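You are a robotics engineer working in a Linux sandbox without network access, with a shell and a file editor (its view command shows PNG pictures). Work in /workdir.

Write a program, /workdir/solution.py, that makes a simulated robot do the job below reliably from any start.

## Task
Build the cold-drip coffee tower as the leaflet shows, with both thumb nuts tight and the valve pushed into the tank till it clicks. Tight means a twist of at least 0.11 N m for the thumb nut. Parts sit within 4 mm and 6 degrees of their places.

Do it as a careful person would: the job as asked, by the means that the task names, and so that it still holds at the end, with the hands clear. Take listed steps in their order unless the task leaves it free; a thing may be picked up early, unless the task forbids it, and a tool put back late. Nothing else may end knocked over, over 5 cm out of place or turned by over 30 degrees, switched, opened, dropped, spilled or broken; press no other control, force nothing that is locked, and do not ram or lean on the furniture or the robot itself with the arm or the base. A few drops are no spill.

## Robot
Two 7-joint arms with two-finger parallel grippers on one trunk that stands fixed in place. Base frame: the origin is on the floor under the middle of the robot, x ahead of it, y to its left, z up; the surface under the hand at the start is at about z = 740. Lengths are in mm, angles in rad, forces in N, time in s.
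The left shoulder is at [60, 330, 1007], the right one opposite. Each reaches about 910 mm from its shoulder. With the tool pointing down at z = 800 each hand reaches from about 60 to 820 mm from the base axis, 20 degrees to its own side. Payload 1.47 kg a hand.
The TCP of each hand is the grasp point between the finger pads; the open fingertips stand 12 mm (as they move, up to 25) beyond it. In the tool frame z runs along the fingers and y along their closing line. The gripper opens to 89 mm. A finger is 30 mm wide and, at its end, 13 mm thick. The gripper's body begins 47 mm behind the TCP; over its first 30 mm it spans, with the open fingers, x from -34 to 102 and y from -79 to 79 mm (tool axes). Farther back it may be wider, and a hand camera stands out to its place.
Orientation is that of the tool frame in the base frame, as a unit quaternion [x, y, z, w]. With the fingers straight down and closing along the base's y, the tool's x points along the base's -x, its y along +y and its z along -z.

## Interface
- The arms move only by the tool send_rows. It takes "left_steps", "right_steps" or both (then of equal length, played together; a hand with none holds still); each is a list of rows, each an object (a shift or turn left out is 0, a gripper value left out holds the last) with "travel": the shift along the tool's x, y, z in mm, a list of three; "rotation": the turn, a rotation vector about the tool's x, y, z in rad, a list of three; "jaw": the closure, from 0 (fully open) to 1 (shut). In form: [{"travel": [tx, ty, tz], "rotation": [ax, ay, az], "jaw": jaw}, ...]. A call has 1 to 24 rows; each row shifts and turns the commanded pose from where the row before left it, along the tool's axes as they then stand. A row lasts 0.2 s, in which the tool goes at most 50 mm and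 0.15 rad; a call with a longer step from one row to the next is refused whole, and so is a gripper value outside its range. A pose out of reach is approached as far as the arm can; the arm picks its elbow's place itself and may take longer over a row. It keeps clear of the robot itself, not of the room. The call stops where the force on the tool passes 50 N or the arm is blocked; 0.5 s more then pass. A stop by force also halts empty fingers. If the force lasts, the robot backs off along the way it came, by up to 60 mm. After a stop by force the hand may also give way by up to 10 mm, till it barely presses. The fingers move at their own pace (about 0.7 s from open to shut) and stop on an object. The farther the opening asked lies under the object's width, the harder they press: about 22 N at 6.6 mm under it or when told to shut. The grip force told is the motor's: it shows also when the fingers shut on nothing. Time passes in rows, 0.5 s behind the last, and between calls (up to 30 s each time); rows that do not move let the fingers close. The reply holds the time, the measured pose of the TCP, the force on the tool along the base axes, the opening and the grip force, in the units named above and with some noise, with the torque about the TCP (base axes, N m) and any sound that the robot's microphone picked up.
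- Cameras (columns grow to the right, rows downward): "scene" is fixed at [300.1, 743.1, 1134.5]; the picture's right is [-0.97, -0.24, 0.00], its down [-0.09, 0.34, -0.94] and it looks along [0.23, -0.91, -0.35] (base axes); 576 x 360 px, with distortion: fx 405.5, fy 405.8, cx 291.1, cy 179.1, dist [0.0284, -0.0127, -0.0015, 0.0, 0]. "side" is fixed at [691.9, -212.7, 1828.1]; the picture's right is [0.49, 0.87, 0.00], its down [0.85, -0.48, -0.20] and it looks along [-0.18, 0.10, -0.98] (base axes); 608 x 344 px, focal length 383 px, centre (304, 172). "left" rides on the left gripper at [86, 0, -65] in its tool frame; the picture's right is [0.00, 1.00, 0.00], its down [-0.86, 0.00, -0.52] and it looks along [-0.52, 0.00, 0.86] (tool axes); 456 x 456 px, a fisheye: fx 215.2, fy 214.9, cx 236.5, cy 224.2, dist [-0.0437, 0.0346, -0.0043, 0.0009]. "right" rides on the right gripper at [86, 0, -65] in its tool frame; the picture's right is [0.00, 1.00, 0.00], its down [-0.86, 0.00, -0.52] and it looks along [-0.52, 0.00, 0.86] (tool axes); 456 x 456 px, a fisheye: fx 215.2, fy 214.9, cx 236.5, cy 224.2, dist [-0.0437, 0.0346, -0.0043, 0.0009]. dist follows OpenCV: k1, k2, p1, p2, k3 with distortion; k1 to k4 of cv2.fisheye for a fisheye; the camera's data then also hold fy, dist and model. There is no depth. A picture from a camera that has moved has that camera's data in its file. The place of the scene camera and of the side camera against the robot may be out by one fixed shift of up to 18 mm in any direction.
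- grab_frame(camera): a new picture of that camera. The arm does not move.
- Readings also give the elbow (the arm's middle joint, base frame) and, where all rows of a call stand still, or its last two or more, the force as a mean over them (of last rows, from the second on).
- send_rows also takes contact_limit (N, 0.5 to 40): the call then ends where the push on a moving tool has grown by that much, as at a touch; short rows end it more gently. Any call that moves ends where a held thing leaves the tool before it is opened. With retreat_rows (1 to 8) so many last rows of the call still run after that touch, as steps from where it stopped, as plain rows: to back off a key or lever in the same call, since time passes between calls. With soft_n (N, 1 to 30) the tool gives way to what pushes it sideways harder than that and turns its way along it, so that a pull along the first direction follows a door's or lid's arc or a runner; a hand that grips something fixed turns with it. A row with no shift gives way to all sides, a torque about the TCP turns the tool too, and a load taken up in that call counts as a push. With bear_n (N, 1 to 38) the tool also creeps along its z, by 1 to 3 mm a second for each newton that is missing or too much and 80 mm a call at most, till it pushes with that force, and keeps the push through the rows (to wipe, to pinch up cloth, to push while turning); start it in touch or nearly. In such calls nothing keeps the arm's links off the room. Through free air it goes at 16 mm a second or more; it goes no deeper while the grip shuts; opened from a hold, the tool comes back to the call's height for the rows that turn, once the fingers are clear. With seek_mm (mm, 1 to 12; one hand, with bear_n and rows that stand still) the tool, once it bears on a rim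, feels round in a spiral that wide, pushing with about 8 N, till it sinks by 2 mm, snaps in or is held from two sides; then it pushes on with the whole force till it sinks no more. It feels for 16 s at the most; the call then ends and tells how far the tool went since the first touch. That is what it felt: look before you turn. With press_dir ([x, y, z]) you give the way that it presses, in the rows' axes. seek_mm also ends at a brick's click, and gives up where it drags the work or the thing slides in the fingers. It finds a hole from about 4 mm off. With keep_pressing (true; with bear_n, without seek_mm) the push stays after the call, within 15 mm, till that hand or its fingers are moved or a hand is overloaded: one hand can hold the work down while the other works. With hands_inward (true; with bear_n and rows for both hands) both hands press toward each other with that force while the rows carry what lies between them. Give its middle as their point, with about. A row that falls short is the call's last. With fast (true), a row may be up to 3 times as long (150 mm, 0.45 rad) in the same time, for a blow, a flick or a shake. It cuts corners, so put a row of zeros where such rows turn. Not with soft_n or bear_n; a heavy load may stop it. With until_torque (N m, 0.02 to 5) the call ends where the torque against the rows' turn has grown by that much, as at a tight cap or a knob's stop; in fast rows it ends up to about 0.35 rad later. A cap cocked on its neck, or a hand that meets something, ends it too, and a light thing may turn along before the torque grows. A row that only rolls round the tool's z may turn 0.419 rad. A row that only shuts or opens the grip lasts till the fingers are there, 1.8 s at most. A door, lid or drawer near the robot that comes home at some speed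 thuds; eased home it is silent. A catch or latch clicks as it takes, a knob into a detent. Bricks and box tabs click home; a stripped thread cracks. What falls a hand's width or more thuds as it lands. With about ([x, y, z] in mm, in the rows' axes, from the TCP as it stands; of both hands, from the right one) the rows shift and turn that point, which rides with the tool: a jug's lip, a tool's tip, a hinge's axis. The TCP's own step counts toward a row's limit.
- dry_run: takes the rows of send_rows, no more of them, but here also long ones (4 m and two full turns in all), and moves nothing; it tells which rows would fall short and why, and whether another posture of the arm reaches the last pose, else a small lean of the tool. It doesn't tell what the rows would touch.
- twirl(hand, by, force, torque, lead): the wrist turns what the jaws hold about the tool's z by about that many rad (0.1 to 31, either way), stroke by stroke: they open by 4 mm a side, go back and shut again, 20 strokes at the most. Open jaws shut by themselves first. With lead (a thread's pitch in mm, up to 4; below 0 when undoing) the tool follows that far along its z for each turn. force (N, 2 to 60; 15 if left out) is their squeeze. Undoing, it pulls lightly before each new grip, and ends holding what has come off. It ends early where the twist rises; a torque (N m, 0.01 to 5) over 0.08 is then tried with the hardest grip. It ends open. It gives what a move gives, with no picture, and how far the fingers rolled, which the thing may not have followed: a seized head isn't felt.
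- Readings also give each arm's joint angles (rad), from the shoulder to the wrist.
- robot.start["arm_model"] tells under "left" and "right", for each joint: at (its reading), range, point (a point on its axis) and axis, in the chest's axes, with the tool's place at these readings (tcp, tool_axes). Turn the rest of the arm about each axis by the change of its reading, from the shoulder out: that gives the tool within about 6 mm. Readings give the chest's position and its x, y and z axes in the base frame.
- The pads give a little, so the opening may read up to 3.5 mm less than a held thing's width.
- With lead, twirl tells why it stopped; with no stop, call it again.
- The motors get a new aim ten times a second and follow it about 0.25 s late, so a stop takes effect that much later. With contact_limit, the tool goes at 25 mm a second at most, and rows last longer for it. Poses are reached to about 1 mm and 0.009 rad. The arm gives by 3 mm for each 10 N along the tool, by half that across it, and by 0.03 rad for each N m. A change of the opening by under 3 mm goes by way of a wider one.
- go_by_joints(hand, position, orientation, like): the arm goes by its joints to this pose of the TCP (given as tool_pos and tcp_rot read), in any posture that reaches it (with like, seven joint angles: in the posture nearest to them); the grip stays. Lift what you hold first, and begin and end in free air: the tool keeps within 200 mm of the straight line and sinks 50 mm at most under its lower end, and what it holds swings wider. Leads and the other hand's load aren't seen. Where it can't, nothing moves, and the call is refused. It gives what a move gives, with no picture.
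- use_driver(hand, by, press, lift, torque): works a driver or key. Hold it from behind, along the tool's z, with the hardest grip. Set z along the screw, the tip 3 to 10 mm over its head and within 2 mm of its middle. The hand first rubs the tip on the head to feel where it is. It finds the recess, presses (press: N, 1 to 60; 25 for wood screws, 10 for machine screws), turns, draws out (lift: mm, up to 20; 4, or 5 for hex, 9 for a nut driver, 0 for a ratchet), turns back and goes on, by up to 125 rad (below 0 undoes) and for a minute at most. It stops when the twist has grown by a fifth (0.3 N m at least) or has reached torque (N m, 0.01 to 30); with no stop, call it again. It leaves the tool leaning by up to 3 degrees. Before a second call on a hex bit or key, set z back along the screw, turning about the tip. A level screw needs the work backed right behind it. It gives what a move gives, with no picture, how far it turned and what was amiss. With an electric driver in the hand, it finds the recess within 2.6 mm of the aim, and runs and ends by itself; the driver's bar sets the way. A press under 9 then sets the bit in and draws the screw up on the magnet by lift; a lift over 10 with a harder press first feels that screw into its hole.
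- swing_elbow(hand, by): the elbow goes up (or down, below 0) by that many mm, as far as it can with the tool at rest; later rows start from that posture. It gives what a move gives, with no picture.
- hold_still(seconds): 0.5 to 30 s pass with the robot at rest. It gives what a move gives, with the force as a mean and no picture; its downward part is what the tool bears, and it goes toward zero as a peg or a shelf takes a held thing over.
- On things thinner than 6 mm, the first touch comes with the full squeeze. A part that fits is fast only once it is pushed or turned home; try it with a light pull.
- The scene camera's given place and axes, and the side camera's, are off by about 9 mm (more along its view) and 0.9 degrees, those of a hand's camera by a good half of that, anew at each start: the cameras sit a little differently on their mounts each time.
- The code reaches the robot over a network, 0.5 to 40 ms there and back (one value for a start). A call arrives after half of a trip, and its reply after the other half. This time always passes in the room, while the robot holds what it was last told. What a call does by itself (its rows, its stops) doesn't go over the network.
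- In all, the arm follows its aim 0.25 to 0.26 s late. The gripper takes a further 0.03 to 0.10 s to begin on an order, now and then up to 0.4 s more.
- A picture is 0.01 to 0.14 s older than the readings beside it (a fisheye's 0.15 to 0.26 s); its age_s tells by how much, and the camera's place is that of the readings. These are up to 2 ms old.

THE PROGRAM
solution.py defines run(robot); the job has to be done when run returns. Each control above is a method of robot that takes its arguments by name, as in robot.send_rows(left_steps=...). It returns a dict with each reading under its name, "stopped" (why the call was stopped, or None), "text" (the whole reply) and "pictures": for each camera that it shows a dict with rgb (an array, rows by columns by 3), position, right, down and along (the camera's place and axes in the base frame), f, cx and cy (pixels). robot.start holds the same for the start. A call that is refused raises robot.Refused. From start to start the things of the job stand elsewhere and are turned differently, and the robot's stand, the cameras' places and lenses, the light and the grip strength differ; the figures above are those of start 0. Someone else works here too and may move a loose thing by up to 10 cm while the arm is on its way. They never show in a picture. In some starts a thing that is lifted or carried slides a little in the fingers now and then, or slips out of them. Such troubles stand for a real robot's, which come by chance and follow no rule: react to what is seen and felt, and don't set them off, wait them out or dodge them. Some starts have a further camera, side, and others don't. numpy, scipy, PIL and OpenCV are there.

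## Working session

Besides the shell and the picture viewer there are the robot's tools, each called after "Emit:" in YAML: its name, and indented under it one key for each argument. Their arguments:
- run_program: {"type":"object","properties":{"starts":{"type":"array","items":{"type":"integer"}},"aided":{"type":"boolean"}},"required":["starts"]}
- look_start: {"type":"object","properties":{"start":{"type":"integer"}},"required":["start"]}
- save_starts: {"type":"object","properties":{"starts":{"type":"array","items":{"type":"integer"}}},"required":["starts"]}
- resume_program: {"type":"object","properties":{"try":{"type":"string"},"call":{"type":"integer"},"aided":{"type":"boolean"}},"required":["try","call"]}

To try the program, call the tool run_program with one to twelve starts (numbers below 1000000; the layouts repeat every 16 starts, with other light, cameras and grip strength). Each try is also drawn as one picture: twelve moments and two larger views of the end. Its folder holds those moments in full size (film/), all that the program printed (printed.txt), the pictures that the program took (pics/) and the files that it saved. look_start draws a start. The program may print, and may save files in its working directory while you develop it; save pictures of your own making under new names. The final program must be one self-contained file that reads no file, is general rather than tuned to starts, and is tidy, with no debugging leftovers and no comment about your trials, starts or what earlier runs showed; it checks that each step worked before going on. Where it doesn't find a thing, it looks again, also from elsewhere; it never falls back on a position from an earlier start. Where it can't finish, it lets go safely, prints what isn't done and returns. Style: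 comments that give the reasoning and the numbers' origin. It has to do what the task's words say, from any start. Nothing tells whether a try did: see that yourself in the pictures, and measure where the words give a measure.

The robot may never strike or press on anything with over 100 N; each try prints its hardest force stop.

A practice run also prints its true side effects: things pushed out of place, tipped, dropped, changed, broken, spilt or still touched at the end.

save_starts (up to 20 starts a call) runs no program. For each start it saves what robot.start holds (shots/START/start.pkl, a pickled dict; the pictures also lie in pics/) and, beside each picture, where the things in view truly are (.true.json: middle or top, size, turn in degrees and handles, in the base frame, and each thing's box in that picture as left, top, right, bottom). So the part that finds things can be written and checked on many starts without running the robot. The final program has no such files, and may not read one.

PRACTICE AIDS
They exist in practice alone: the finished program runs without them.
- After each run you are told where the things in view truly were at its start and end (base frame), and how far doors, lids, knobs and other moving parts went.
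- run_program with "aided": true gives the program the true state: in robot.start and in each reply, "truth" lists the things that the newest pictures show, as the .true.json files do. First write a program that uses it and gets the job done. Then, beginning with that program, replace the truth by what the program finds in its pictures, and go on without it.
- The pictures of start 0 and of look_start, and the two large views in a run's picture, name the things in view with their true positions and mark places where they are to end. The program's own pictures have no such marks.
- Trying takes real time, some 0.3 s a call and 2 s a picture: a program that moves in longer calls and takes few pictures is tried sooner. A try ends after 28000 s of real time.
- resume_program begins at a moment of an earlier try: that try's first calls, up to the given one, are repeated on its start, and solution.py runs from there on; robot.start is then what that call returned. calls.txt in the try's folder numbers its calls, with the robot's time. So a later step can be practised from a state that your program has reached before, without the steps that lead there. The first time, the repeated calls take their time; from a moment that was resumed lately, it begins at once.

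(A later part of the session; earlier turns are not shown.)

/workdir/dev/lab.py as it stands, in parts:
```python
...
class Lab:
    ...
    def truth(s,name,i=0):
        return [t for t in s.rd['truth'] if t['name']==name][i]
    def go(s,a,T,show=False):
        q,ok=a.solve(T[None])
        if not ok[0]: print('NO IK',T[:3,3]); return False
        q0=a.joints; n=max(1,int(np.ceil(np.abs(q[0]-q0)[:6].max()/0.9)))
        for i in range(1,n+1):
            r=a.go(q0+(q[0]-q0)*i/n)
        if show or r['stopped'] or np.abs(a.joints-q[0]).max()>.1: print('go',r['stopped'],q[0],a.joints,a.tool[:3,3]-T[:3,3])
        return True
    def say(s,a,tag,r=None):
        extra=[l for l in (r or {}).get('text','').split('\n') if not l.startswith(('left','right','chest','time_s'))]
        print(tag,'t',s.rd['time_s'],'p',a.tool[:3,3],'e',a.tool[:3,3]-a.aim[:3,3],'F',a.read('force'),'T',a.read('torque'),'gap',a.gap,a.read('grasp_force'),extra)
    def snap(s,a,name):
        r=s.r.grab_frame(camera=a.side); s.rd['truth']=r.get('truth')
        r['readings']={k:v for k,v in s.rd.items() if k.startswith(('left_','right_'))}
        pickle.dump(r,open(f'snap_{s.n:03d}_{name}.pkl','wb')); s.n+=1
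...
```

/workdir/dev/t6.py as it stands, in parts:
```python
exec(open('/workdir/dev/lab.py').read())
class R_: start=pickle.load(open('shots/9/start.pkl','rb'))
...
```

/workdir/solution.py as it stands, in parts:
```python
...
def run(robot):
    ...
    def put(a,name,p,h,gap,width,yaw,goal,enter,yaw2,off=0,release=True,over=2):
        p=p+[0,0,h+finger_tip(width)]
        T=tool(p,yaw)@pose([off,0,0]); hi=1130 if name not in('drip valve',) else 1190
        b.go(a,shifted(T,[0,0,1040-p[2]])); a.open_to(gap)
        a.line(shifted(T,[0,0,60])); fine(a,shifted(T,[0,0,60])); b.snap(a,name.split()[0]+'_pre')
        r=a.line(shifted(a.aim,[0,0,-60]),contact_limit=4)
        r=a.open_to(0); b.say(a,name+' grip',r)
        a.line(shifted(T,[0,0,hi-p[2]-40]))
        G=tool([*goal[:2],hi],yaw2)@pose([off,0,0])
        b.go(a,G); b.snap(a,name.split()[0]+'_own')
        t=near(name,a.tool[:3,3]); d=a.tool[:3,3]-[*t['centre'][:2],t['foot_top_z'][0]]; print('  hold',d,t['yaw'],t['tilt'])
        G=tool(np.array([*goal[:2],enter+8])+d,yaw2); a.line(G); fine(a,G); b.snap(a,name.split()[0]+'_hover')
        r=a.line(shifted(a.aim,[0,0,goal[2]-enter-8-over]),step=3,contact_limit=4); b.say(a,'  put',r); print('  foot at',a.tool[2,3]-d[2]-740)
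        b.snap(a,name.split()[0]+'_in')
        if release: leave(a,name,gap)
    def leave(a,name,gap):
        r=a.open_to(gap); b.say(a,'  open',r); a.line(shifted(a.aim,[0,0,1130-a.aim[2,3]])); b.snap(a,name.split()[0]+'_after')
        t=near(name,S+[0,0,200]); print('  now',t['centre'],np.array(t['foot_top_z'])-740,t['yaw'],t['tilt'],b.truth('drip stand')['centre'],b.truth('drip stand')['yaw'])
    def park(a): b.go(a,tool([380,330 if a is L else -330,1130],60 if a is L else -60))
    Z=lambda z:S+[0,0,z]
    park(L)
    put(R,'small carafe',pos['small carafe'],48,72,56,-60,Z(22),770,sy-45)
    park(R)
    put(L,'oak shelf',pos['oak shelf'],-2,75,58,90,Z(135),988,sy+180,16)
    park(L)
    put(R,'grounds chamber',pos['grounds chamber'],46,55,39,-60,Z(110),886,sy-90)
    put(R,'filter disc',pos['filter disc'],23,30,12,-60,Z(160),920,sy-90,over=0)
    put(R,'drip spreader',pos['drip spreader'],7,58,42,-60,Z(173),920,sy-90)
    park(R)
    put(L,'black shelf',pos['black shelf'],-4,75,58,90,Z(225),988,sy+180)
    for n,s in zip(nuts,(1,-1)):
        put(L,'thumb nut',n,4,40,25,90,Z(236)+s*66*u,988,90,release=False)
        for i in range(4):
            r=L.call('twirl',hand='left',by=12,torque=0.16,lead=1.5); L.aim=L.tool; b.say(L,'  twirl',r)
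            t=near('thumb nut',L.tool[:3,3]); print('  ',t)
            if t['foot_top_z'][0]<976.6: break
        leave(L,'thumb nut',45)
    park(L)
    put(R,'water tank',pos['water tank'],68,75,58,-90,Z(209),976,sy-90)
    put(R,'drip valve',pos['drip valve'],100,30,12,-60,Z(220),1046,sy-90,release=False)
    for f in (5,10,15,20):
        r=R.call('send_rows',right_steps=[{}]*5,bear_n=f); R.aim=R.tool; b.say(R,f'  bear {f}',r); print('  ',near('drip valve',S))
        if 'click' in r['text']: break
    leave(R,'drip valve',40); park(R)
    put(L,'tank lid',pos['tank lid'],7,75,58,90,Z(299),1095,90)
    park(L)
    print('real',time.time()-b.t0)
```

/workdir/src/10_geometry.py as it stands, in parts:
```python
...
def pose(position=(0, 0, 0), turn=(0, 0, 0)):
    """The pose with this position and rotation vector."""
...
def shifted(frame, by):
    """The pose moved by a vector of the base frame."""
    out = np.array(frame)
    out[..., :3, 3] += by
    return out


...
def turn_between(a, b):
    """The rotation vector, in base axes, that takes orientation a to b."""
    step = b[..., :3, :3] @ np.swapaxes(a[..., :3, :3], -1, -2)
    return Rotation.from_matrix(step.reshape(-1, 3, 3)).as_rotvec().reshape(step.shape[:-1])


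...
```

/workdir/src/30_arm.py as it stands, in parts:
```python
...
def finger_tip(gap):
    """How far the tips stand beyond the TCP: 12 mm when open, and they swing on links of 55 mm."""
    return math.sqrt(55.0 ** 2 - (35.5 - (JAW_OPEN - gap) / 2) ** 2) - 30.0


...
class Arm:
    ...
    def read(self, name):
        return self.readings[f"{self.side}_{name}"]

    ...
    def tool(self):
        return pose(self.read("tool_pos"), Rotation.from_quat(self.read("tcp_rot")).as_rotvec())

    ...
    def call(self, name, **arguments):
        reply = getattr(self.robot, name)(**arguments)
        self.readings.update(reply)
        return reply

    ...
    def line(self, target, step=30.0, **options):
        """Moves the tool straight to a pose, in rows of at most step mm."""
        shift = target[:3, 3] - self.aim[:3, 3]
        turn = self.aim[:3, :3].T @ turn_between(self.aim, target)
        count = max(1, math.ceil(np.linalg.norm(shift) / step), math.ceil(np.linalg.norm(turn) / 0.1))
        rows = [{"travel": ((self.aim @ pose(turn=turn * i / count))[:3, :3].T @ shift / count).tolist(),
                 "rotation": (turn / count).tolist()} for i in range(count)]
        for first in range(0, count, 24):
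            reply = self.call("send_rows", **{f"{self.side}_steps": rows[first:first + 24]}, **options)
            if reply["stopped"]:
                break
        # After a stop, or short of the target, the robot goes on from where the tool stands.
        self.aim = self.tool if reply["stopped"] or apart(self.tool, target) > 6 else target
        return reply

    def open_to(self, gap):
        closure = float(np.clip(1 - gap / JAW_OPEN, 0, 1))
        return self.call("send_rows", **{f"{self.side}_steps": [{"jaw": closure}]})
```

View /workdir/view/a.png

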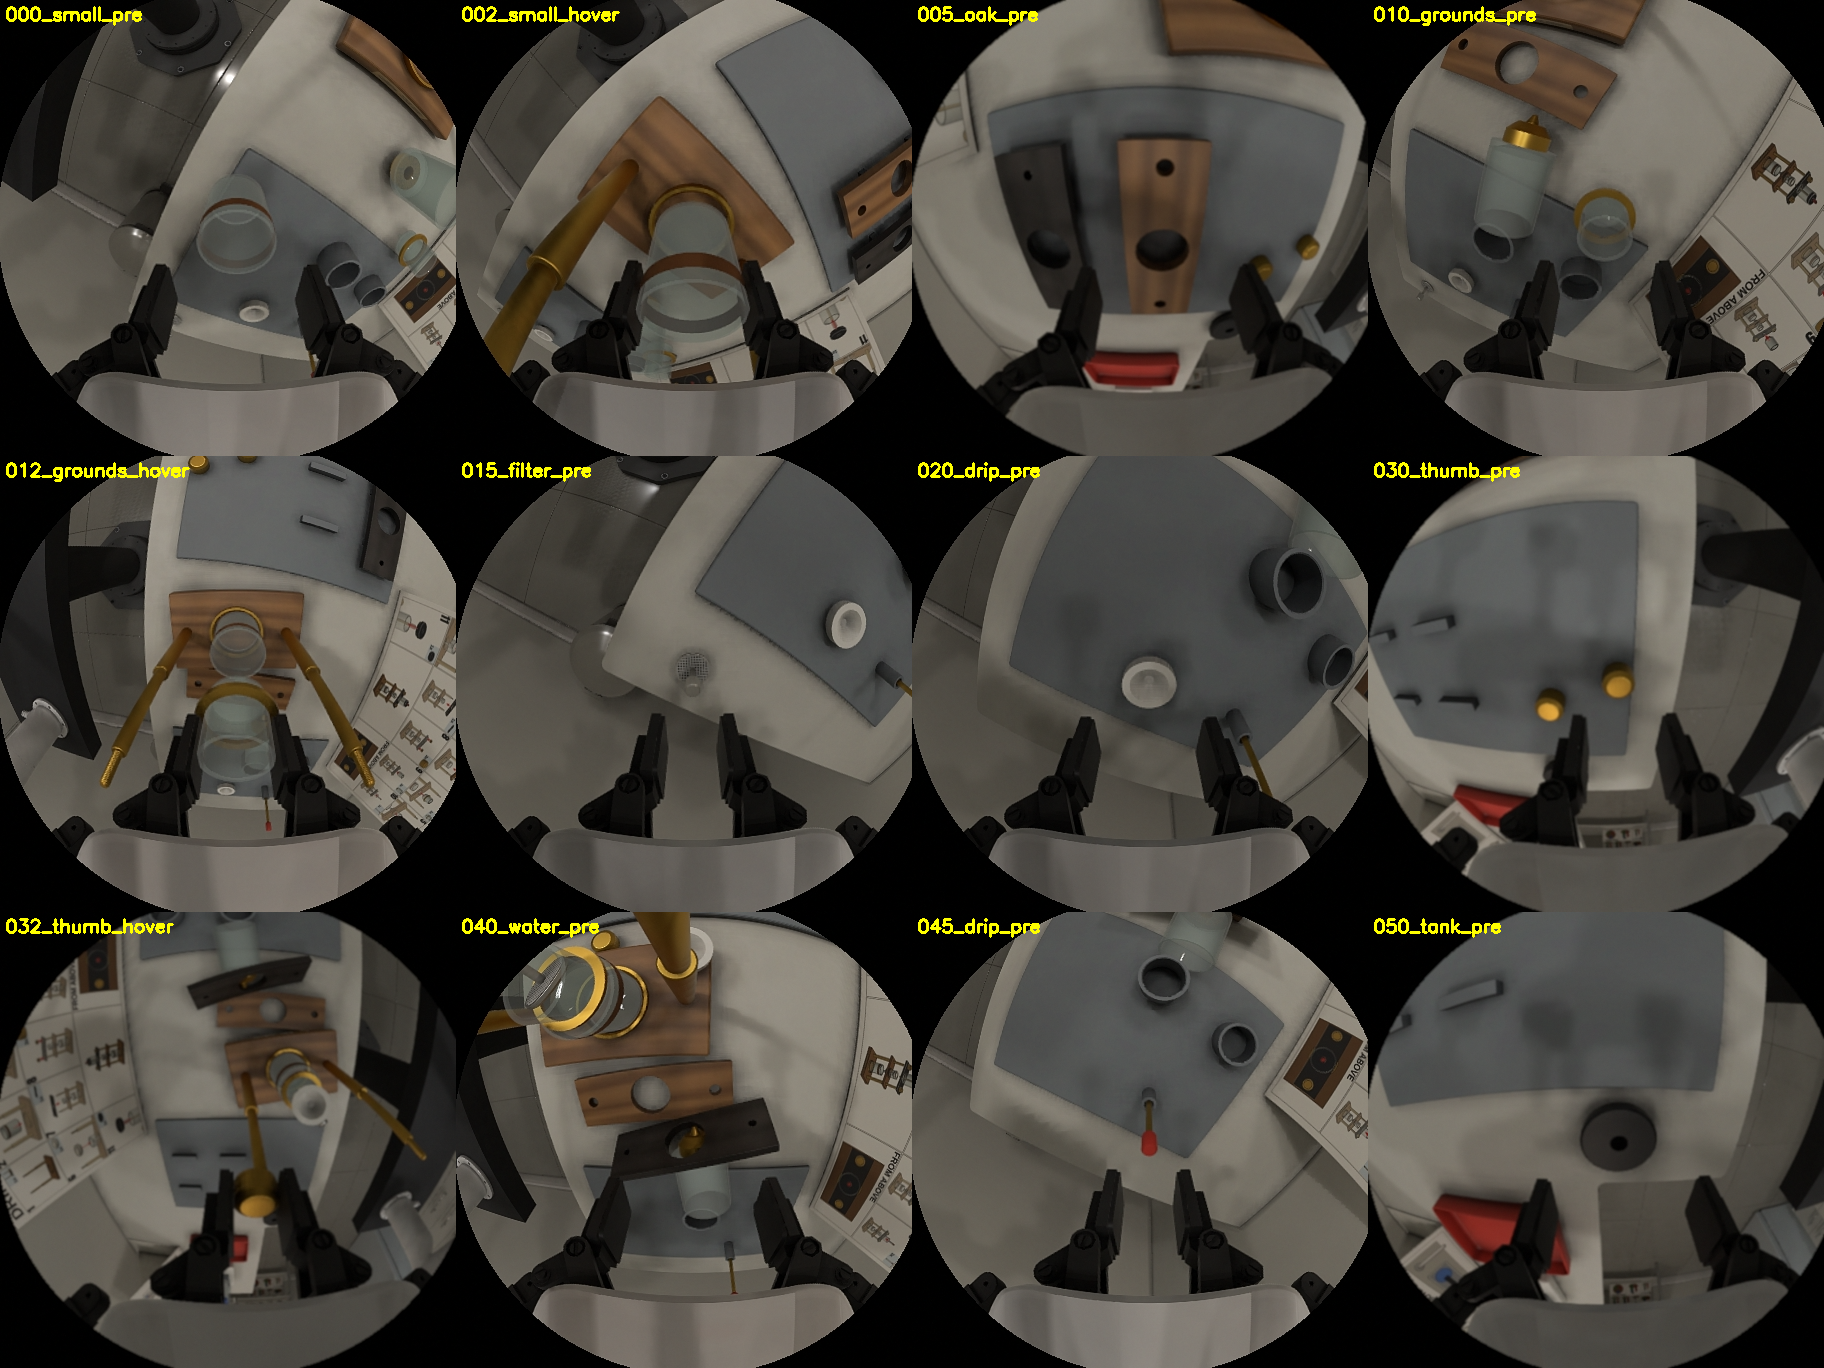

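View /workdir/view/leaf.png

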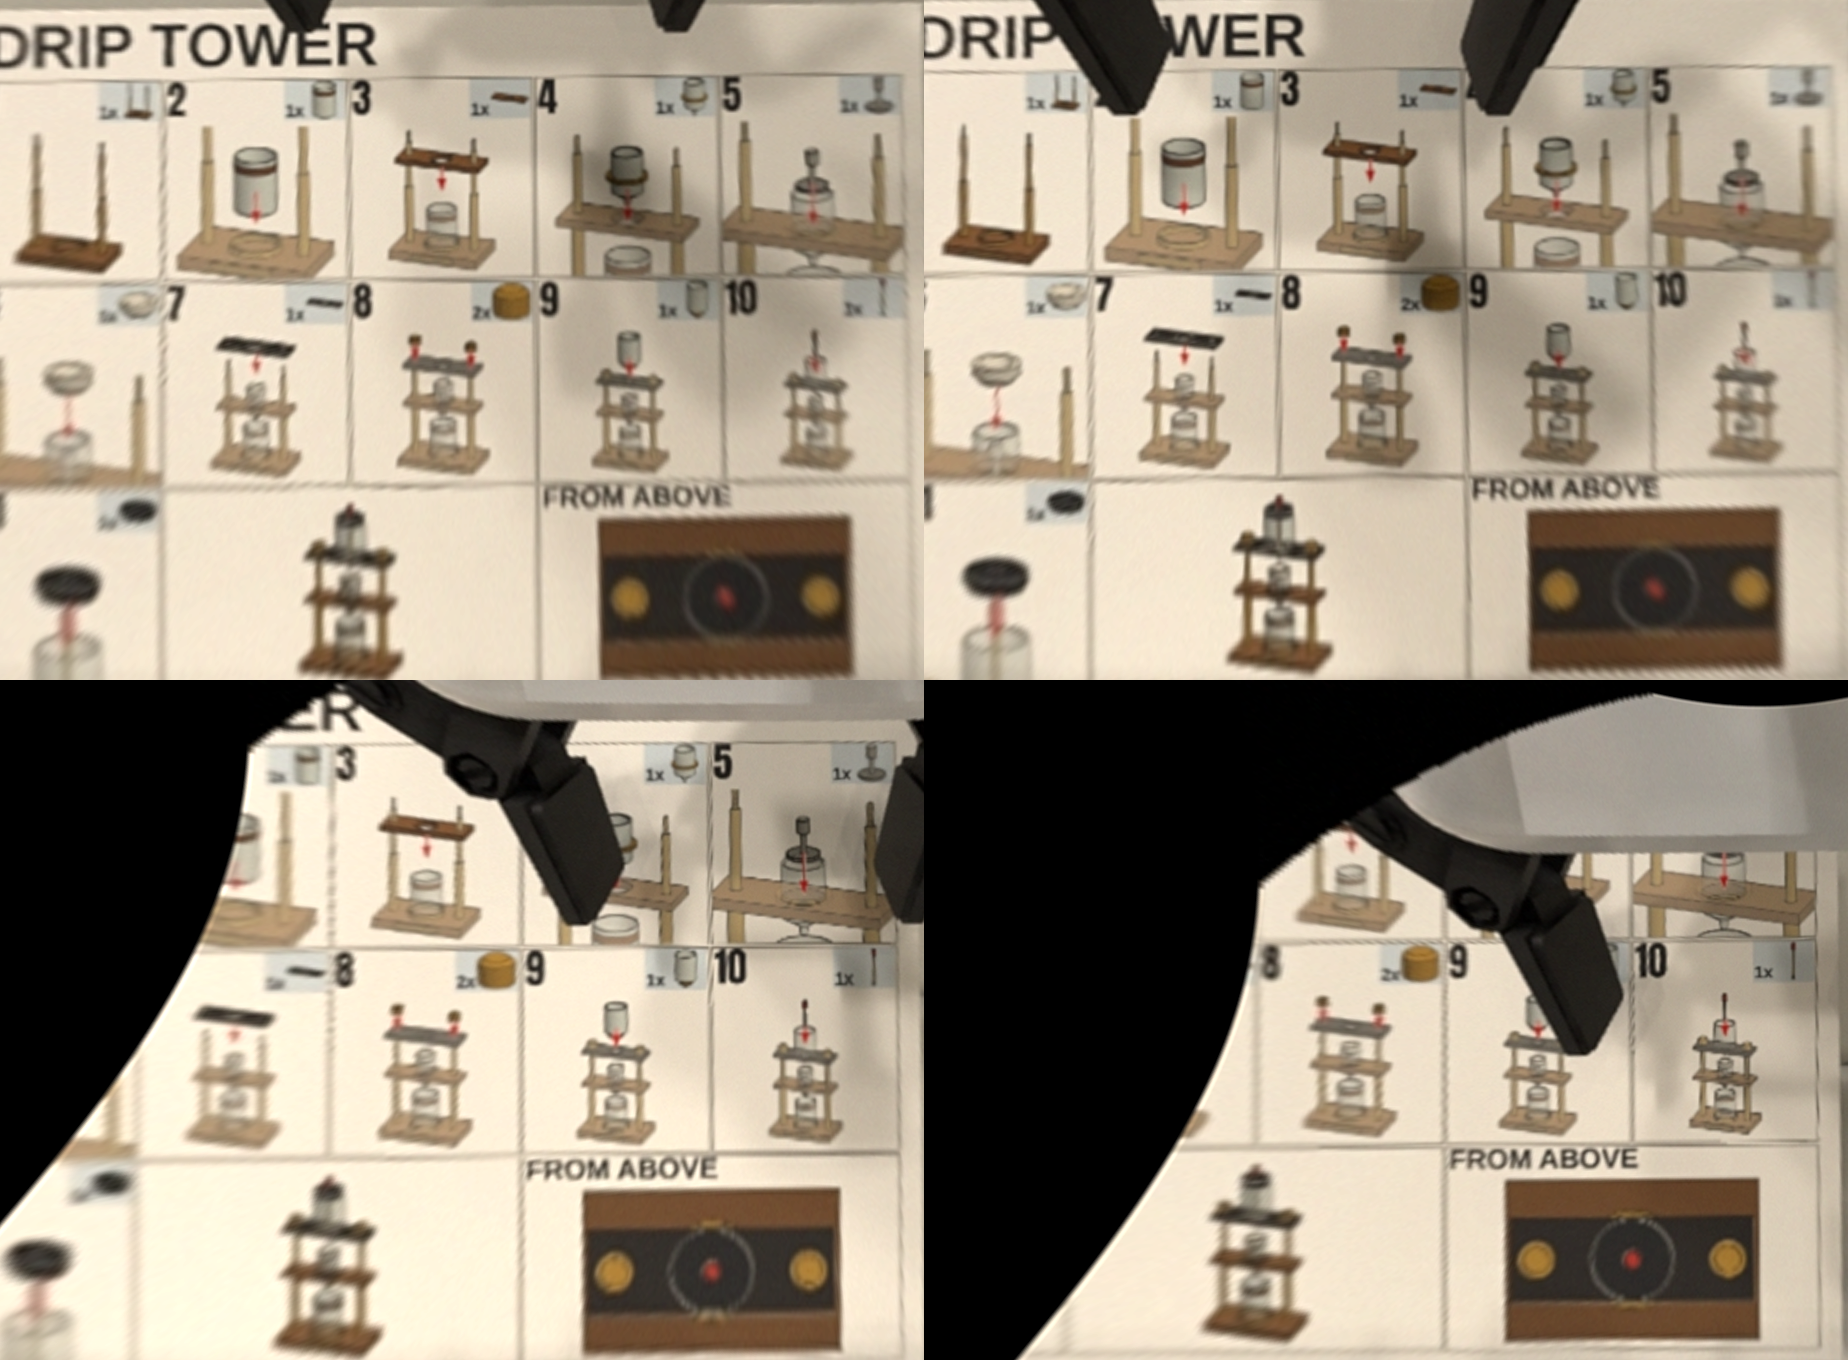

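View /workdir/view/all_side.png

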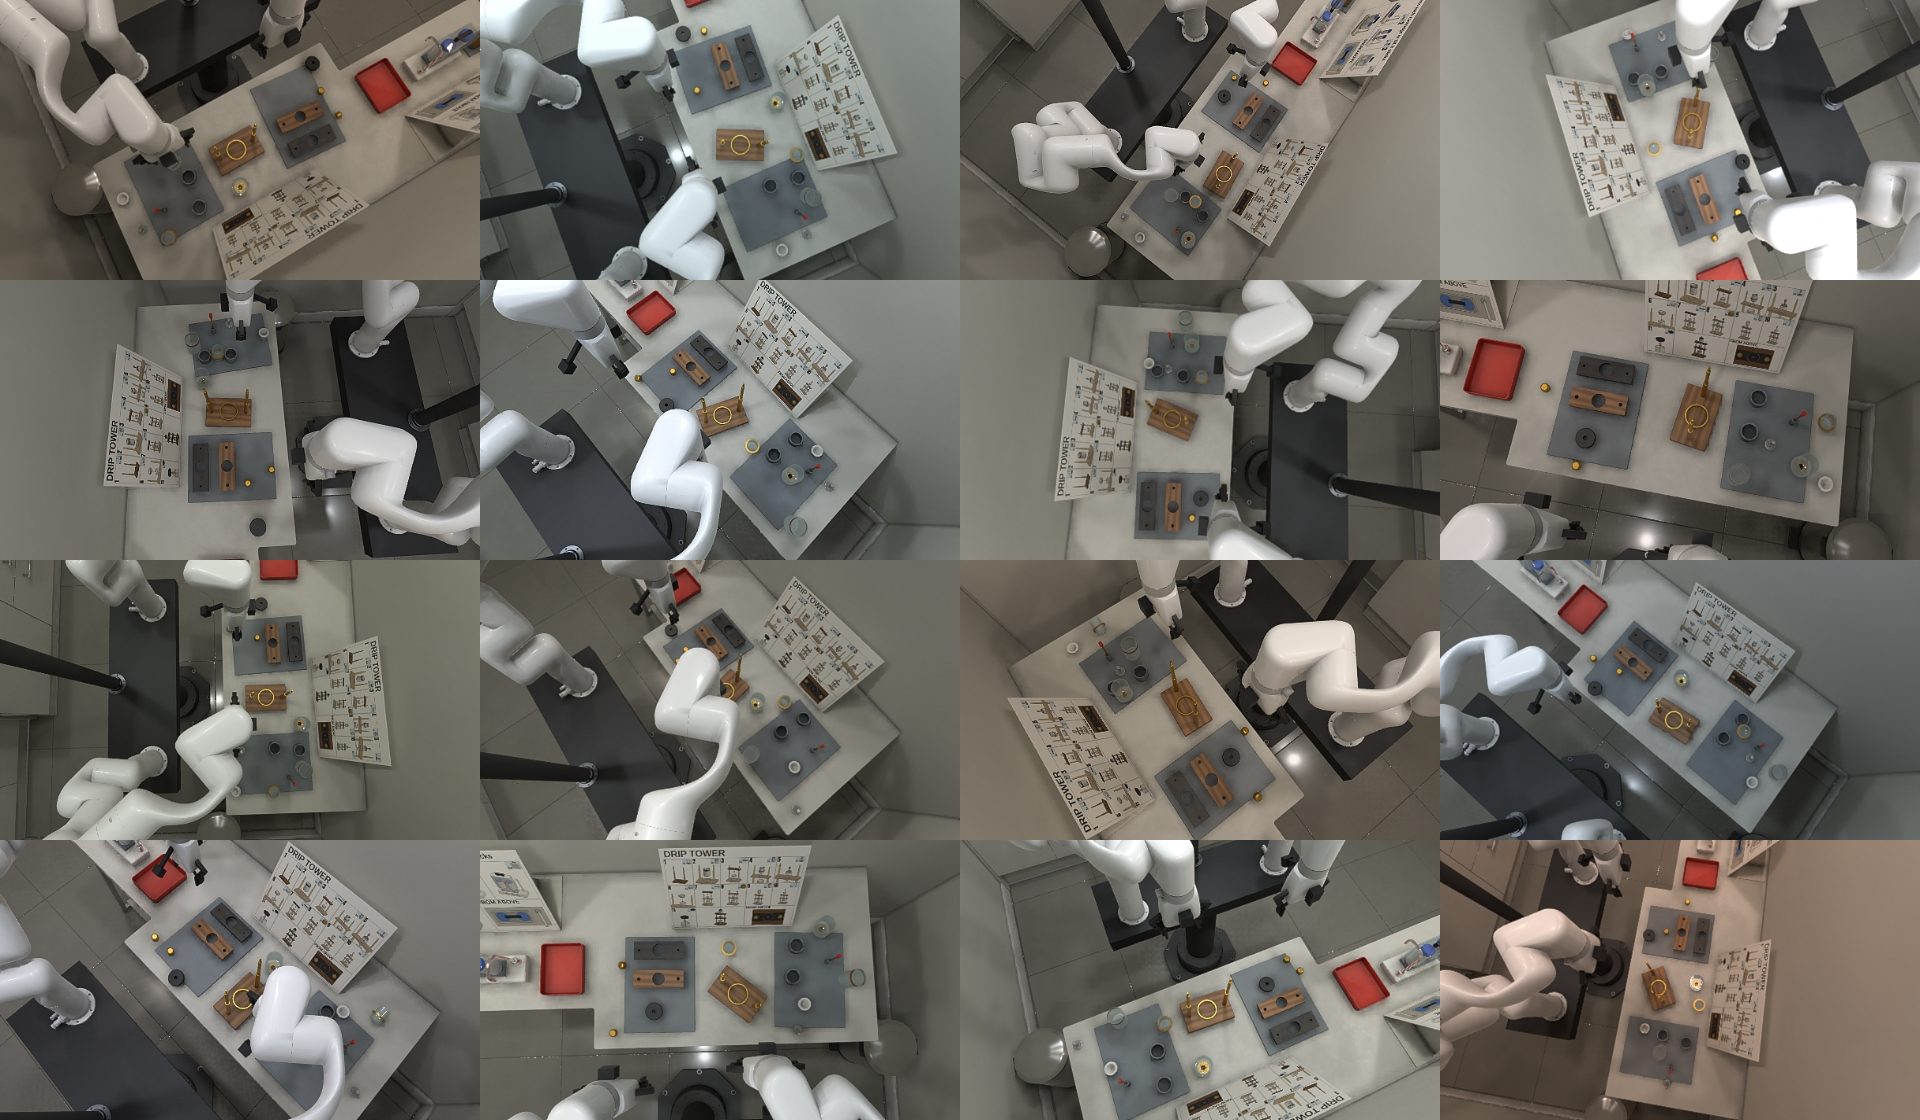

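```bash
cd /workdir; python - <<'E'
s=open('solution.py').read()
s=s.replace("hi=1130 if name not in('drip valve',) else 1190","hi={'drip valve':1190,'oak shelf':1035,'black shelf':1030,'thumb nut':1035}.get(name,1130)")
s=s.replace("b.go(a,shifted(T,[0,0,1040-p[2]])); a.open_to(gap)","b.go(a,shifted(T,[0,0,(1040 if a is R else 960)-p[2]])); a.open_to(gap)")
s=s.replace("a.line(shifted(T,[0,0,hi-p[2]-40]))","a.line(shifted(T,[0,0,hi-p[2]-(40 if hi>1100 else 15)]))")
s=s.replace("a.line(shifted(a.aim,[0,0,1130-a.aim[2,3]]))","a.line(shifted(a.aim,[0,0,(1050 if 'shelf' in name or 'nut' in name else 1130)-a.aim[2,3]]))")
# re-read the stand before each placing
s=s.replace("G=tool(np.array([*goal[:2],enter+8])+d,yaw2)","goal=goal+[*(np.array(b.truth('drip stand')['centre'][:2])-S[:2]),0]; G=tool(np.array([*goal[:2],enter+8])+d,yaw2)")
s=s.replace("put(R,'filter disc',pos['filter disc'],23,30,12,-60,Z(160),920,sy-90,over=0)","put(R,'filter disc',pos['filter disc'],31,20,12,-60,Z(130),920,sy-90,over=0)")
s=s.replace("for i in range(4):\n            r=L.call('twirl'","for i in range(6):\n            r=L.call('twirl'")
s=s.replace("if t['foot_top_z'][0]<976.6: break","if 'stopped' in r['text']: print(r['text'][-300:]); break")
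s=s.replace("""    def leave(a,name,gap):
        r=a.open_to(gap)""","""    def leave(a,name,gap):
        r=a.open_to(gap)""")
s=s.replace("Z(220),1046,sy-90,release=False)","Z(205),1046,sy-90,release=False)")
s=s.replace("for f in (5,10,15,20):","for f in (4,7,10,14,18):")
s=s.replace("put(L,'oak shelf',pos['oak shelf'],-2,75","put(L,'oak shelf',pos['oak shelf'],-2,68")
open('solution.py','w').write(s)
E
```

```text
(no output)
```

Emit:
run_program:
  starts: [25]
  aided: true

```text
start 25: the program crashed; ended at 318 s after 214 calls; force stops 1, the hardest at 52 N; side effects: tower valve is still touched; picture: runs/008_start25/film.png
truly, at the start (base frame, mm): drip stand middle [508.0, -64.0, 864.0], turned 8.0 degrees; small carafe middle [432.0, -316.0, 785.0], turned 27.0 degrees; oak shelf middle [590.0, 145.0, 765.0], turned -90.0 degrees; grounds chamber middle [664.0, -241.0, 775.0], turned 175.0 degrees; filter disc middle [449.0, -564.0, 759.0], turned 125.0 degrees; drip spreader middle [538.0, -448.0, 756.0], turned 24.0 degrees; black shelf middle [685.0, 145.0, 765.0], turned -90.0 degrees; water tank middle [569.0, -181.0, 788.0], turned 97.0 degrees; tank lid middle [488.0, 304.0, 749.0], turned 22.0 degrees; thumb nut middle [428.0, 160.0, 757.0], turned 85.0 degrees; thumb nut middle [485.0, 184.0, 757.0], turned 39.0 degrees; drip valve middle [635.0, -445.0, 809.0], turned -90.0 degrees; shelf board middle [575.0, 145.0, 750.0], turned -90.0 degrees; glassware board middle [575.0, -385.0, 762.0], turned -90.0 degrees
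truly, at the end (base frame, mm): 
024.3] e [0. 0. 0.] F [0.0, 0.4, -0.3] T [0.0, -0.03, -0.03] gap 0.2 22.8 ['fingers rolled: 2.094', 'strokes: 2', 'stopped: the grip shut on nothing']
   {'name': 'thumb nut', 'centre': [440.0, -72.0, 991.0], 'size': [25.0, 25.0, 18.0], 'yaw': 20.0, 'tilt': 0, 'foot_top_z': [982.0, 1000.0]}
ight_grasp_force: 0.0
right_joint angles: [0.178, -0.508, -0.122, 2.044, -0.061, 1.604, -2.021]
right_elbow: [-36.9, -355.8, 1287.4]
chest position: [-0.0, -0.1, 1007.1]
chest axes: [[1.0, 0.0, 0.0], [0.0, 1.0, 0.0], [0.0, 0.0, 1.0]]
fingers rolled: 2.094
strokes: 2
stopped: the grip shut on nothing
  open t 273.6 p [ 441.4  -76.4 1024.1] e [-0.4  0.4 -0.2] F [-0.2, -0.1, 0.6] T [-0.01, -0.04, 0.0] gap 45.2 0.1 []
  now [440.0, -72.0, 991.0] [242. 260.] 19.0 0 [506.0, -67.0, 864.0] 4.0
water tank grip t 290.1 p [ 567.9 -183.7  829.2] e [-1.1  -2.7  -0.02] F [0.2, 0.5, -0.4] T [0.0, -0.02, 0.01] gap 57.6 27.8 ['stops so far: 1, the hardest at 52 N']
  hold [ 0.5 -4.7 90.4] 105.0 2
  put t 299.0 p [ 507.7  -69.4 1048. ] e [0. 0. 0.] F [-0.1, 1.2, -0.2] T [0.07, -0.03, 0.02] gap 57.6 27.4 ['stops so far: 1, the hardest at 52 N', "stopped in row 12 (right hand): the force on the tool changed by as much as was asked; the commanded pose now lies on the row's line, as far along as the tool got"]
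  foot at 217.5999999999999
  open t 300.0 p [ 507.7  -69.4 1048. ] e [0. 0. 0.] F [0.2, 0.1, 0.4] T [-0.01, -0.01, -0.03] gap 75.1 0.2 ['stops so far: 1, the hardest at 52 N']
  now [617.0, 8.0, 928.0] [125. 250.] 105.0 150 [507.0, -65.0, 864.0] 5.0
drip valve grip t 312.7 p [ 634.6 -444.9  872.6] e [-0.7  -0.4  -0.36] F [-0.2, -0.7, -0.2] T [-0.01, -0.01, -0.05] gap 12.1 27.4 ['stops so far: 1, the hardest at 52 N']
Traceback (most recent call last):
  File "solution.py", line 54, in run
    put(R,'drip valve',pos['drip valve'],100,30,12,-60,Z(205),1046,sy-90,release=False)
    ~~~^^^^^^^^^^^^^^^^^^^^^^^^^^^^^^^^^^^^^^^^^^^^^^^^^^^^^^^^^^^^^^^^^^^^^^^^^^^^^^^^
  File "solution.py", line 25, in put
    t=near(name,a.tool[:3,3]); d=a.tool[:3,3]-[*t['centre'][:2],t['foot_top_z'][0]]; print('  hold',d,t['yaw'],t['tilt'])
  File "solution.py", line 14, in near
    return min(ts,key=lambda t:np.linalg.norm(np.array(t['centre'])-p))
ValueError: min() iterable argument is empty
```

```bash
cd /workdir; cut -c1-230 runs/008_start25/printed.txt | grep -v "^right\|^chest\|^left"
```

```text
small carafe grip t 14.7 p [ 431.4 -315.   817.2] e [-0.2   1.   -0.88] F [0.3, -0.8, -0.1] T [0.0, -0.05, 0.0] gap 56.0 27.8 []
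  hold [-0.6  0.2 70.1] 47.0 1
  put t 25.4 p [508.3 -62.6 831.4] e [0.7 0.9 0.9] F [-1.3, -1.0, 3.4] T [0.05, 0.04, -0.01] gap 55.7 27.6 []
  foot at 21.300000000000068
  open t 26.3 p [507.2 -62.7 830.3] e [-0.4  0.8 -0.2] F [-0.5, 0.2, -0.1] T [-0.01, 0.03, -0.03] gap 72.1 0.1 []
  now [509.0, -63.0, 799.0] [22. 97.] 47.0 0 [508.0, -64.0, 864.0] 8.0
oak shelf grip t 42.9 p [590.4 128.8 778.4] e [-0.2   0.3  -1.06] F [0.1, -0.1, 0.9] T [0.01, 0.01, -0.03] gap 58.0 27.5 []
  hold [15.9  2.7 18.5] 8.0 1
  put t 58.7 p [523.9 -61.2 893. ] e [0.  0.1 1.5] F [0.4, 0.1, 2.0] T [0.03, -0.06, -0.03] gap 58.0 27.6 []
  foot at 134.5
  open t 59.7 p [523.5 -61.3 891.3] e [-0.4  0.  -0.2] F [-0.2, 0.5, 1.1] T [-0.01, 0.03, 0.0] gap 68.3 0.0 []
  now [508.0, -64.0, 880.0] [135. 146.] 8.0 0 [508.0, -64.0, 864.0] 8.0
grounds chamber grip t 77.5 p [ 663.3 -243.3  811. ] e [ 0.1  -1.4   1.46] F [-0.2, -0.1, -0.1] T [0.0, 0.0, 0.04] gap 39.3 28.1 []
  hold [ 0.1 -1.8 71.8] 153.0 1
  put t 88.9 p [508.6 -66.5 921.3] e [ 0.6 -0.7  1.1] F [0.5, -0.3, 0.4] T [0.03, 0.06, 0.02] gap 39.3 27.7 []
  foot at 109.5
  open t 94.5 p [507.7 -66.4 918. ] e [-0.3 -0.6 -2.2] F [1.0, 0.0, -5.5] T [0.01, -0.1, 0.02] gap 49.5 0.0 []
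  now [508.0, -67.0, 885.0] [110. 180.] 151.0 0 [508.0, -66.0, 864.0] 5.0
filter disc grip t 109.2 p [ 449.  -562.8  795.3] e [ 0.4  -0.3  -0.64] F [-0.3, -0.6, -0.5] T [0.01, 0.05, 0.03] gap 11.8 27.9 []
  hold [-0.3  1.1 55.1] 104.0 1
  put t 121.7 p [507.6 -65.4 945.2] e [0. 0. 0.] F [-0.6, -0.8, 0.0] T [-0.01, 0.05, -0.01] gap 11.8 27.8 ["stopped in row 16 (right hand): the force on the tool changed by as much as was asked; the commanded pose now lies on the 
  foot at 150.10000000000014
  open t 122.7 p [507.5 -65.2 945.3] e [-0.1  0.2  0.1] F [0.2, 0.1, 0.6] T [0.03, -0.02, 0.05] gap 19.9 0.1 []
  now [507.0, -67.0, 890.0] [131. 169.] 109.0 0 [508.0, -66.0, 864.0] 5.0
go None [-0.25  0.04  0.01  1.78 -0.    1.32 -2.34] [ 0.01  0.04 -0.26  1.78  0.02  1.32 -2.35] [-0.2 -0.3 -0.1]
drip spreader grip t 136.8 p [ 536.6 -447.7  778.8] e [-1.3  -0.5   0.55] F [-0.1, 0.7, 0.4] T [-0.02, 0.02, -0.01] gap 42.0 28.0 []
  hold [-0.2  1.6 31.1] -5.0 3
  put t 147.8 p [508.1 -64.6 943.3] e [0. 0. 0.] F [-0.7, 0.5, -0.8] T [-0.02, -0.02, -0.02] gap 41.2 26.2 ["stopped in row 6 (right hand): the force on the tool changed by as much as was asked; the commanded pose now lies on the 
  foot at 172.20000000000005
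  open t 149.0 p [509.7 -65.1 943.1] e [ 1.6 -0.5 -0.2] F [3.3, -0.8, -2.2] T [-0.01, -0.01, 0.03] gap 57.1 0.0 []
  now [506.0, -70.0, 921.0] [173. 190.] -9.0 0 [507.0, -69.0, 864.0] 2.0
black shelf grip t 164.9 p [684.5 144.8 777.6] e [ 0.1  -0.6  -0.05] F [-0.5, -0.7, -0.2] T [-0.03, -0.01, -0.02] gap 58.0 28.0 []
  hold [ 0.7  0.5 17.4] 7.0 1
  put t 175.0 p [ 507.7  -69.1 1005.6] e [0. 0. 0.] F [-0.6, 0.3, 0.6] T [0.01, 0.02, -0.04] gap 58.0 27.6 ["stopped in row 5 (left hand): the force on the tool changed by as much as was asked; the commanded pose now lies on the r
  foot at 248.19999999999993
  open t 176.0 p [ 507.7  -69.1 1005.5] e [ 0.   0.  -0.1] F [0.4, 0.3, 0.5] T [0.01, -0.03, -0.01] gap 74.7 0.0 []
  now [507.0, -69.0, 993.0] [248. 259.] 8.0 0 [507.0, -69.0, 864.0] 2.0
thumb nut grip t 189.8 p [428.6 159.5 776.7] e [0.3  0.4  0.46] F [-0.3, 0.3, 0.1] T [-0.03, -0.02, 0.01] gap 24.7 28.1 []
  hold [ 0.1 -0.5 28.6] 84.0 0
  put t 199.6 p [ 572.5  -60.2 1025. ] e [0. 0. 0.] F [0.3, 0.4, -0.4] T [-0.01, -0.02, 0.01] gap 23.7 27.3 ["stopped in row 3 (left hand): the force on the tool changed by as much as was asked; the commanded pose now lies on the 
  foot at 256.4000000000001
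  twirl t 230.0 p [ 573.7  -59.3 1026.2] e [0. 0. 0.] F [-0.2, 0.8, -0.4] T [0.0, 0.02, 0.04] gap 0.0 22.6 ['heard: thud', 'fingers rolled: 5.061', 'strokes: 3', 'stopped: the grip shut on nothing']
   {'name': 'thumb nut', 'centre': [587.0, 9.0, 749.0], 'size': [25.0, 25.0, 18.0], 'yaw': -113.0, 'tilt': 180, 'foot_top_z': [740.0, 758.0]}
force: 0.0
heard: thud
fingers rolled: 5.061
strokes: 3
stopped: the grip shut on nothing
  open t 231.1 p [ 573.8  -59.3 1026.2] e [0.1 0.  0. ] F [0.4, -0.4, -0.2] T [-0.02, 0.0, -0.02] gap 46.0 0.0 []
  now [587.0, 9.0, 749.0] [ 0. 18.] -113.0 180 [507.0, -69.0, 864.0] 2.0
thumb nut grip t 244.1 p [484.4 183.9 777.2] e [-0.1  -0.5   0.06] F [0.3, 0.8, 0.5] T [0.0, -0.03, 0.04] gap 24.8 27.7 []
  hold [ 0.1 -0.3 29.9] 39.0 1
  put t 254.1 p [ 441.6  -77.7 1016.2] e [0. 0. 0.] F [0.4, -0.1, -0.7] T [0.0, 0.01, 0.02] gap 24.1 27.7 ["stopped in row 6 (left hand): the force on the tool changed by as much as was asked; the commanded pose now lies on the ro
  foot at 246.29999999999995
  twirl t 272.4 p [ 441.8  -76.8 1024.3] e [0. 0. 0.] F [0.0, 0.4, -0.3] T [0.0, -0.03, -0.03] gap 0.2 22.8 ['fingers rolled: 2.094', 'strokes: 2', 'stopped: the grip shut on nothing']
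   {'name': 'thumb nut', 'centre': [440.0, -72.0, 991.0], 'size': [25.0, 25.0, 18.0], 'yaw': 20.0, 'tilt': 0, 'foot_top_z': [982.0, 1000.0]}
ight_grasp_force: 0.0
fingers rolled: 2.094
strokes: 2
stopped: the grip shut on nothing
  open t 273.6 p [ 441.4  -76.4 1024.1] e [-0.4  0.4 -0.2] F [-0.2, -0.1, 0.6] T [-0.01, -0.04, 0.0] gap 45.2 0.1 []
  now [440.0, -72.0, 991.0] [242. 260.] 19.0 0 [506.0, -67.0, 864.0] 4.0
water tank grip t 290.1 p [ 567.9 -183.7  829.2] e [-1.1  -2.7  -0.02] F [0.2, 0.5, -0.4] T [0.0, -0.02, 0.01] gap 57.6 27.8 ['stops so far: 1, the hardest at 52 N']
  hold [ 0.5 -4.7 90.4] 105.0 2
  put t 299.0 p [ 507.7  -69.4 1048. ] e [0. 0. 0.] F [-0.1, 1.2, -0.2] T [0.07, -0.03, 0.02] gap 57.6 27.4 ['stops so far: 1, the hardest at 52 N', "stopped in row 12 (right hand): the force on the tool changed by as much as was 
  foot at 217.5999999999999
  open t 300.0 p [ 507.7  -69.4 1048. ] e [0. 0. 0.] F [0.2, 0.1, 0.4] T [-0.01, -0.01, -0.03] gap 75.1 0.2 ['stops so far: 1, the hardest at 52 N']
  now [617.0, 8.0, 928.0] [125. 250.] 105.0 150 [507.0, -65.0, 864.0] 5.0
drip valve grip t 312.7 p [ 634.6 -444.9  872.6] e [-0.7  -0.4  -0.36] F [-0.2, -0.7, -0.2] T [-0.01, -0.01, -0.05] gap 12.1 27.4 ['stops so far: 1, the hardest at 52 N']
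Traceback (most recent call last):
  File "solution.py", line 54, in run
    put(R,'drip valve',pos['drip valve'],100,30,12,-60,Z(205),1046,sy-90,release=False)
    ~~~^^^^^^^^^^^^^^^^^^^^^^^^^^^^^^^^^^^^^^^^^^^^^^^^^^^^^^^^^^^^^^^^^^^^^^^^^^^^^^^^
  File "solution.py", line 25, in put
    t=near(name,a.tool[:3,3]); d=a.tool[:3,3]-[*t['centre'][:2],t['foot_top_z'][0]]; print('  hold',d,t['yaw'],t['tilt'])
  File "solution.py", line 14, in near
    return min(ts,key=lambda t:np.linalg.norm(np.array(t['centre'])-p))
ValueError: min() iterable argument is empty
```

View /workdir/runs/008_start25/film.png

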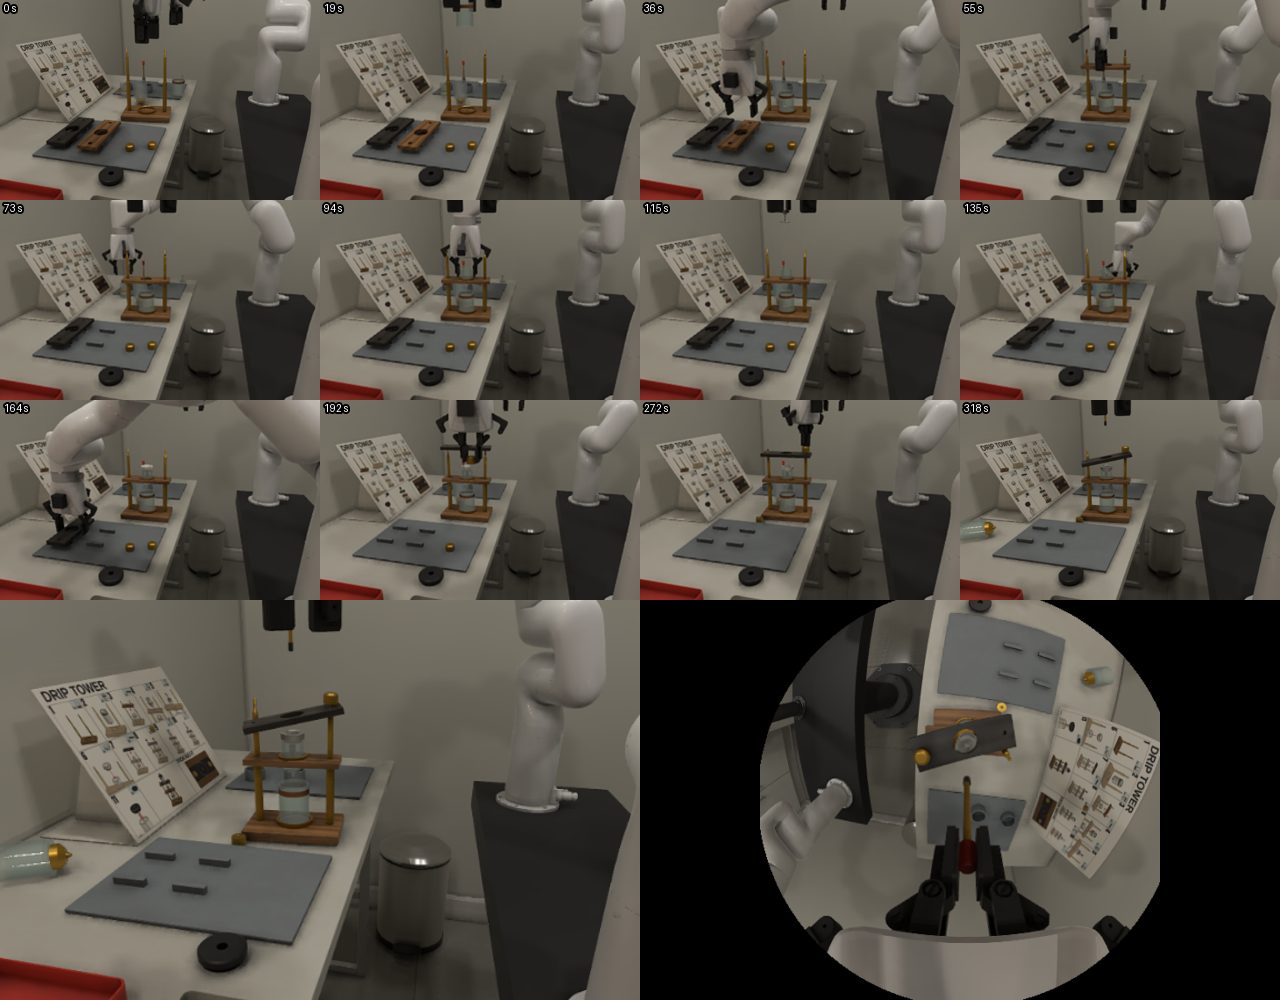

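```bash
cd /workdir; cat > solution.py <<'E'
exec(open('/workdir/dev/lab.py').read())
def run(robot):
    b=Lab(robot); L,R=b.L,b.R
    pos={t['name']:np.array([*t['centre'][:2],t['foot_top_z'][0]]) for t in robot.start['truth']}
    nuts=[np.array([*t['centre'][:2],t['foot_top_z'][0]]) for t in robot.start['truth'] if t['name']=='thumb nut']
    def stand():
        t=b.truth('drip stand'); return np.array([*t['centre'][:2],740.]),t['yaw']
    def fine(a,T):
        for i in range(3):
            e=T[:3,3]-a.tool[:3,3]; w=turn_between(a.tool,T)
            if np.linalg.norm(e)<.5: break
            n=shifted(a.aim,e); n[:3,:3]=pose(turn=w)[:3,:3]@n[:3,:3]; a.line(n)
    def near(name,p):
        ts=[t for t in b.rd['truth'] if t['name']==name]
        return min(ts,key=lambda t:np.linalg.norm(np.array(t['centre'])-p)) if ts else None
    def put(a,name,p,h,gap,width,yaw,z,enter,yaw2,off=0,release=True,over=2,side=0,rel=True,on=None):
        p=p+[0,0,h+finger_tip(width)]
        T=tool(p,yaw)@pose([off,0,0]); hi={'drip valve':1190,'oak shelf':1035,'black shelf':1030,'thumb nut':1035}.get(name,1130)
        b.go(a,shifted(T,[0,0,(1040 if a is R else 960)-p[2]])); a.open_to(gap)
        a.line(shifted(T,[0,0,60])); b.snap(a,name.split()[-1]+'_pre')
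        a.line(shifted(T,[0,0,3])); fine(a,T)
        r=a.open_to(0); b.say(a,name+' grip',r)
        a.line(shifted(T,[0,0,hi-p[2]-(40 if hi>1100 else 15)]))
        S,sy=stand(); u=np.array([math.cos(math.radians(sy)),math.sin(math.radians(sy)),0]); goal=S+side*66*u; y2=yaw2+sy*rel
        G=tool([*goal[:2],hi],y2)@pose([off,0,0])
        b.go(a,G); b.snap(a,name.split()[-1]+'_own')
        t=near(name,a.tool[:3,3])
        if t: d=a.tool[:3,3]-[*t['centre'][:2],t['foot_top_z'][0]]; print('  hold',d,t['yaw'],t['tilt'])
        else: d=np.array([0,0,h+finger_tip(width)]); print('  unseen')
        if t and abs(d[:2]).max()<1.1: d[:2]=0
        if on and near(on,S): goal[:2]=(goal[:2]+near(on,S)['centre'][:2])/2
        G=tool(np.array([*goal[:2],enter+8])+d,y2); a.line(G); fine(a,G); b.snap(a,name.split()[-1]+'_hover')
        G=a.aim
        for k,(dx,dy) in enumerate([(0,0)]+[(r*math.cos(i*math.pi/3+r),r*math.sin(i*math.pi/3+r)) for r in (1.2,2.4) for i in range(6)]):
            if k: a.line(shifted(a.aim,[0,0,4])); a.line(shifted(G,[dx,dy,a.aim[2,3]-G[2,3]]))
            r=a.line(shifted(a.aim,[0,0,740+z-over+d[2]-a.aim[2,3]]),step=3,contact_limit=4); foot=a.tool[2,3]-d[2]-740
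            print('  try',k,round(dx,1),round(dy,1),'foot at',foot.round(1),bool(r['stopped']),a.read('force'),a.read('torque'),'heard' in r['text'])
            if foot<z+2.5: break
        b.snap(a,name.split()[-1]+'_in')
        if release: leave(a,name,gap)
    def leave(a,name,gap):
        r=a.open_to(gap); b.say(a,'  open',r); a.line(shifted(a.aim,[0,0,(1050 if 'shelf' in name or 'nut' in name else 1130)-a.aim[2,3]])); b.snap(a,name.split()[-1]+'_after')
        t=near(name,a.tool[:3,3])
        if t: print('  now',t['centre'],np.array(t['foot_top_z'])-740,t['yaw'],t['tilt'],stand())
    def park(a): b.go(a,tool([380,330 if a is L else -330,1130],60 if a is L else -60))
    park(L)
    put(R,'small carafe',pos['small carafe'],48,68,56,-60,22,770,-45)
    park(R)
    put(L,'oak shelf',pos['oak shelf'],-2,68,58,90,135,988,180,16)
    park(L)
    put(R,'grounds chamber',pos['grounds chamber'],46,50,39,-60,110,886,-45)
    put(R,'filter disc',pos['filter disc'],29,20,12,-60,152,920,-45,over=0,on='grounds chamber')
    put(R,'drip spreader',pos['drip spreader'],8,54,42,-60,173,920,-45,on='grounds chamber')
    park(R)
    put(L,'black shelf',pos['black shelf'],-4,70,58,90,225,988,180)
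    for n,s in zip(nuts,(1,-1)):
        put(L,'thumb nut',n,3,40,25,90,244,988,90,release=False,side=s,rel=False)
        for i in range(6):
            r=L.call('twirl',hand='left',by=15,torque=0.16,lead=1.5); L.aim=L.tool; b.say(L,'  twirl',r)
            print('  ',near('thumb nut',L.tool[:3,3]),stand())
            if 'stopped' in r['text']: break
        leave(L,'thumb nut',45)
    park(L)
    put(R,'water tank',pos['water tank'],62,75,58,-90,209,976,-90)
    put(R,'drip valve',pos['drip valve'],100,30,12,-60,217,1046,-90,release=False,over=12,on='water tank')
    for f in (4,7,10,14,18):
        r=R.call('send_rows',right_steps=[{}]*5,bear_n=f); R.aim=R.tool; b.say(R,f'  bear {f}',r); print('  ',near('drip valve',R.tool[:3,3]))
        if 'click' in r['text']: break
    leave(R,'drip valve',40); park(R)
    put(L,'tank lid',pos['tank lid'],7,72,58,90,299,1095,90,rel=False,on='drip valve')
    park(L)
    print('real',time.time()-b.t0)
E
```

```text
(no output)
```

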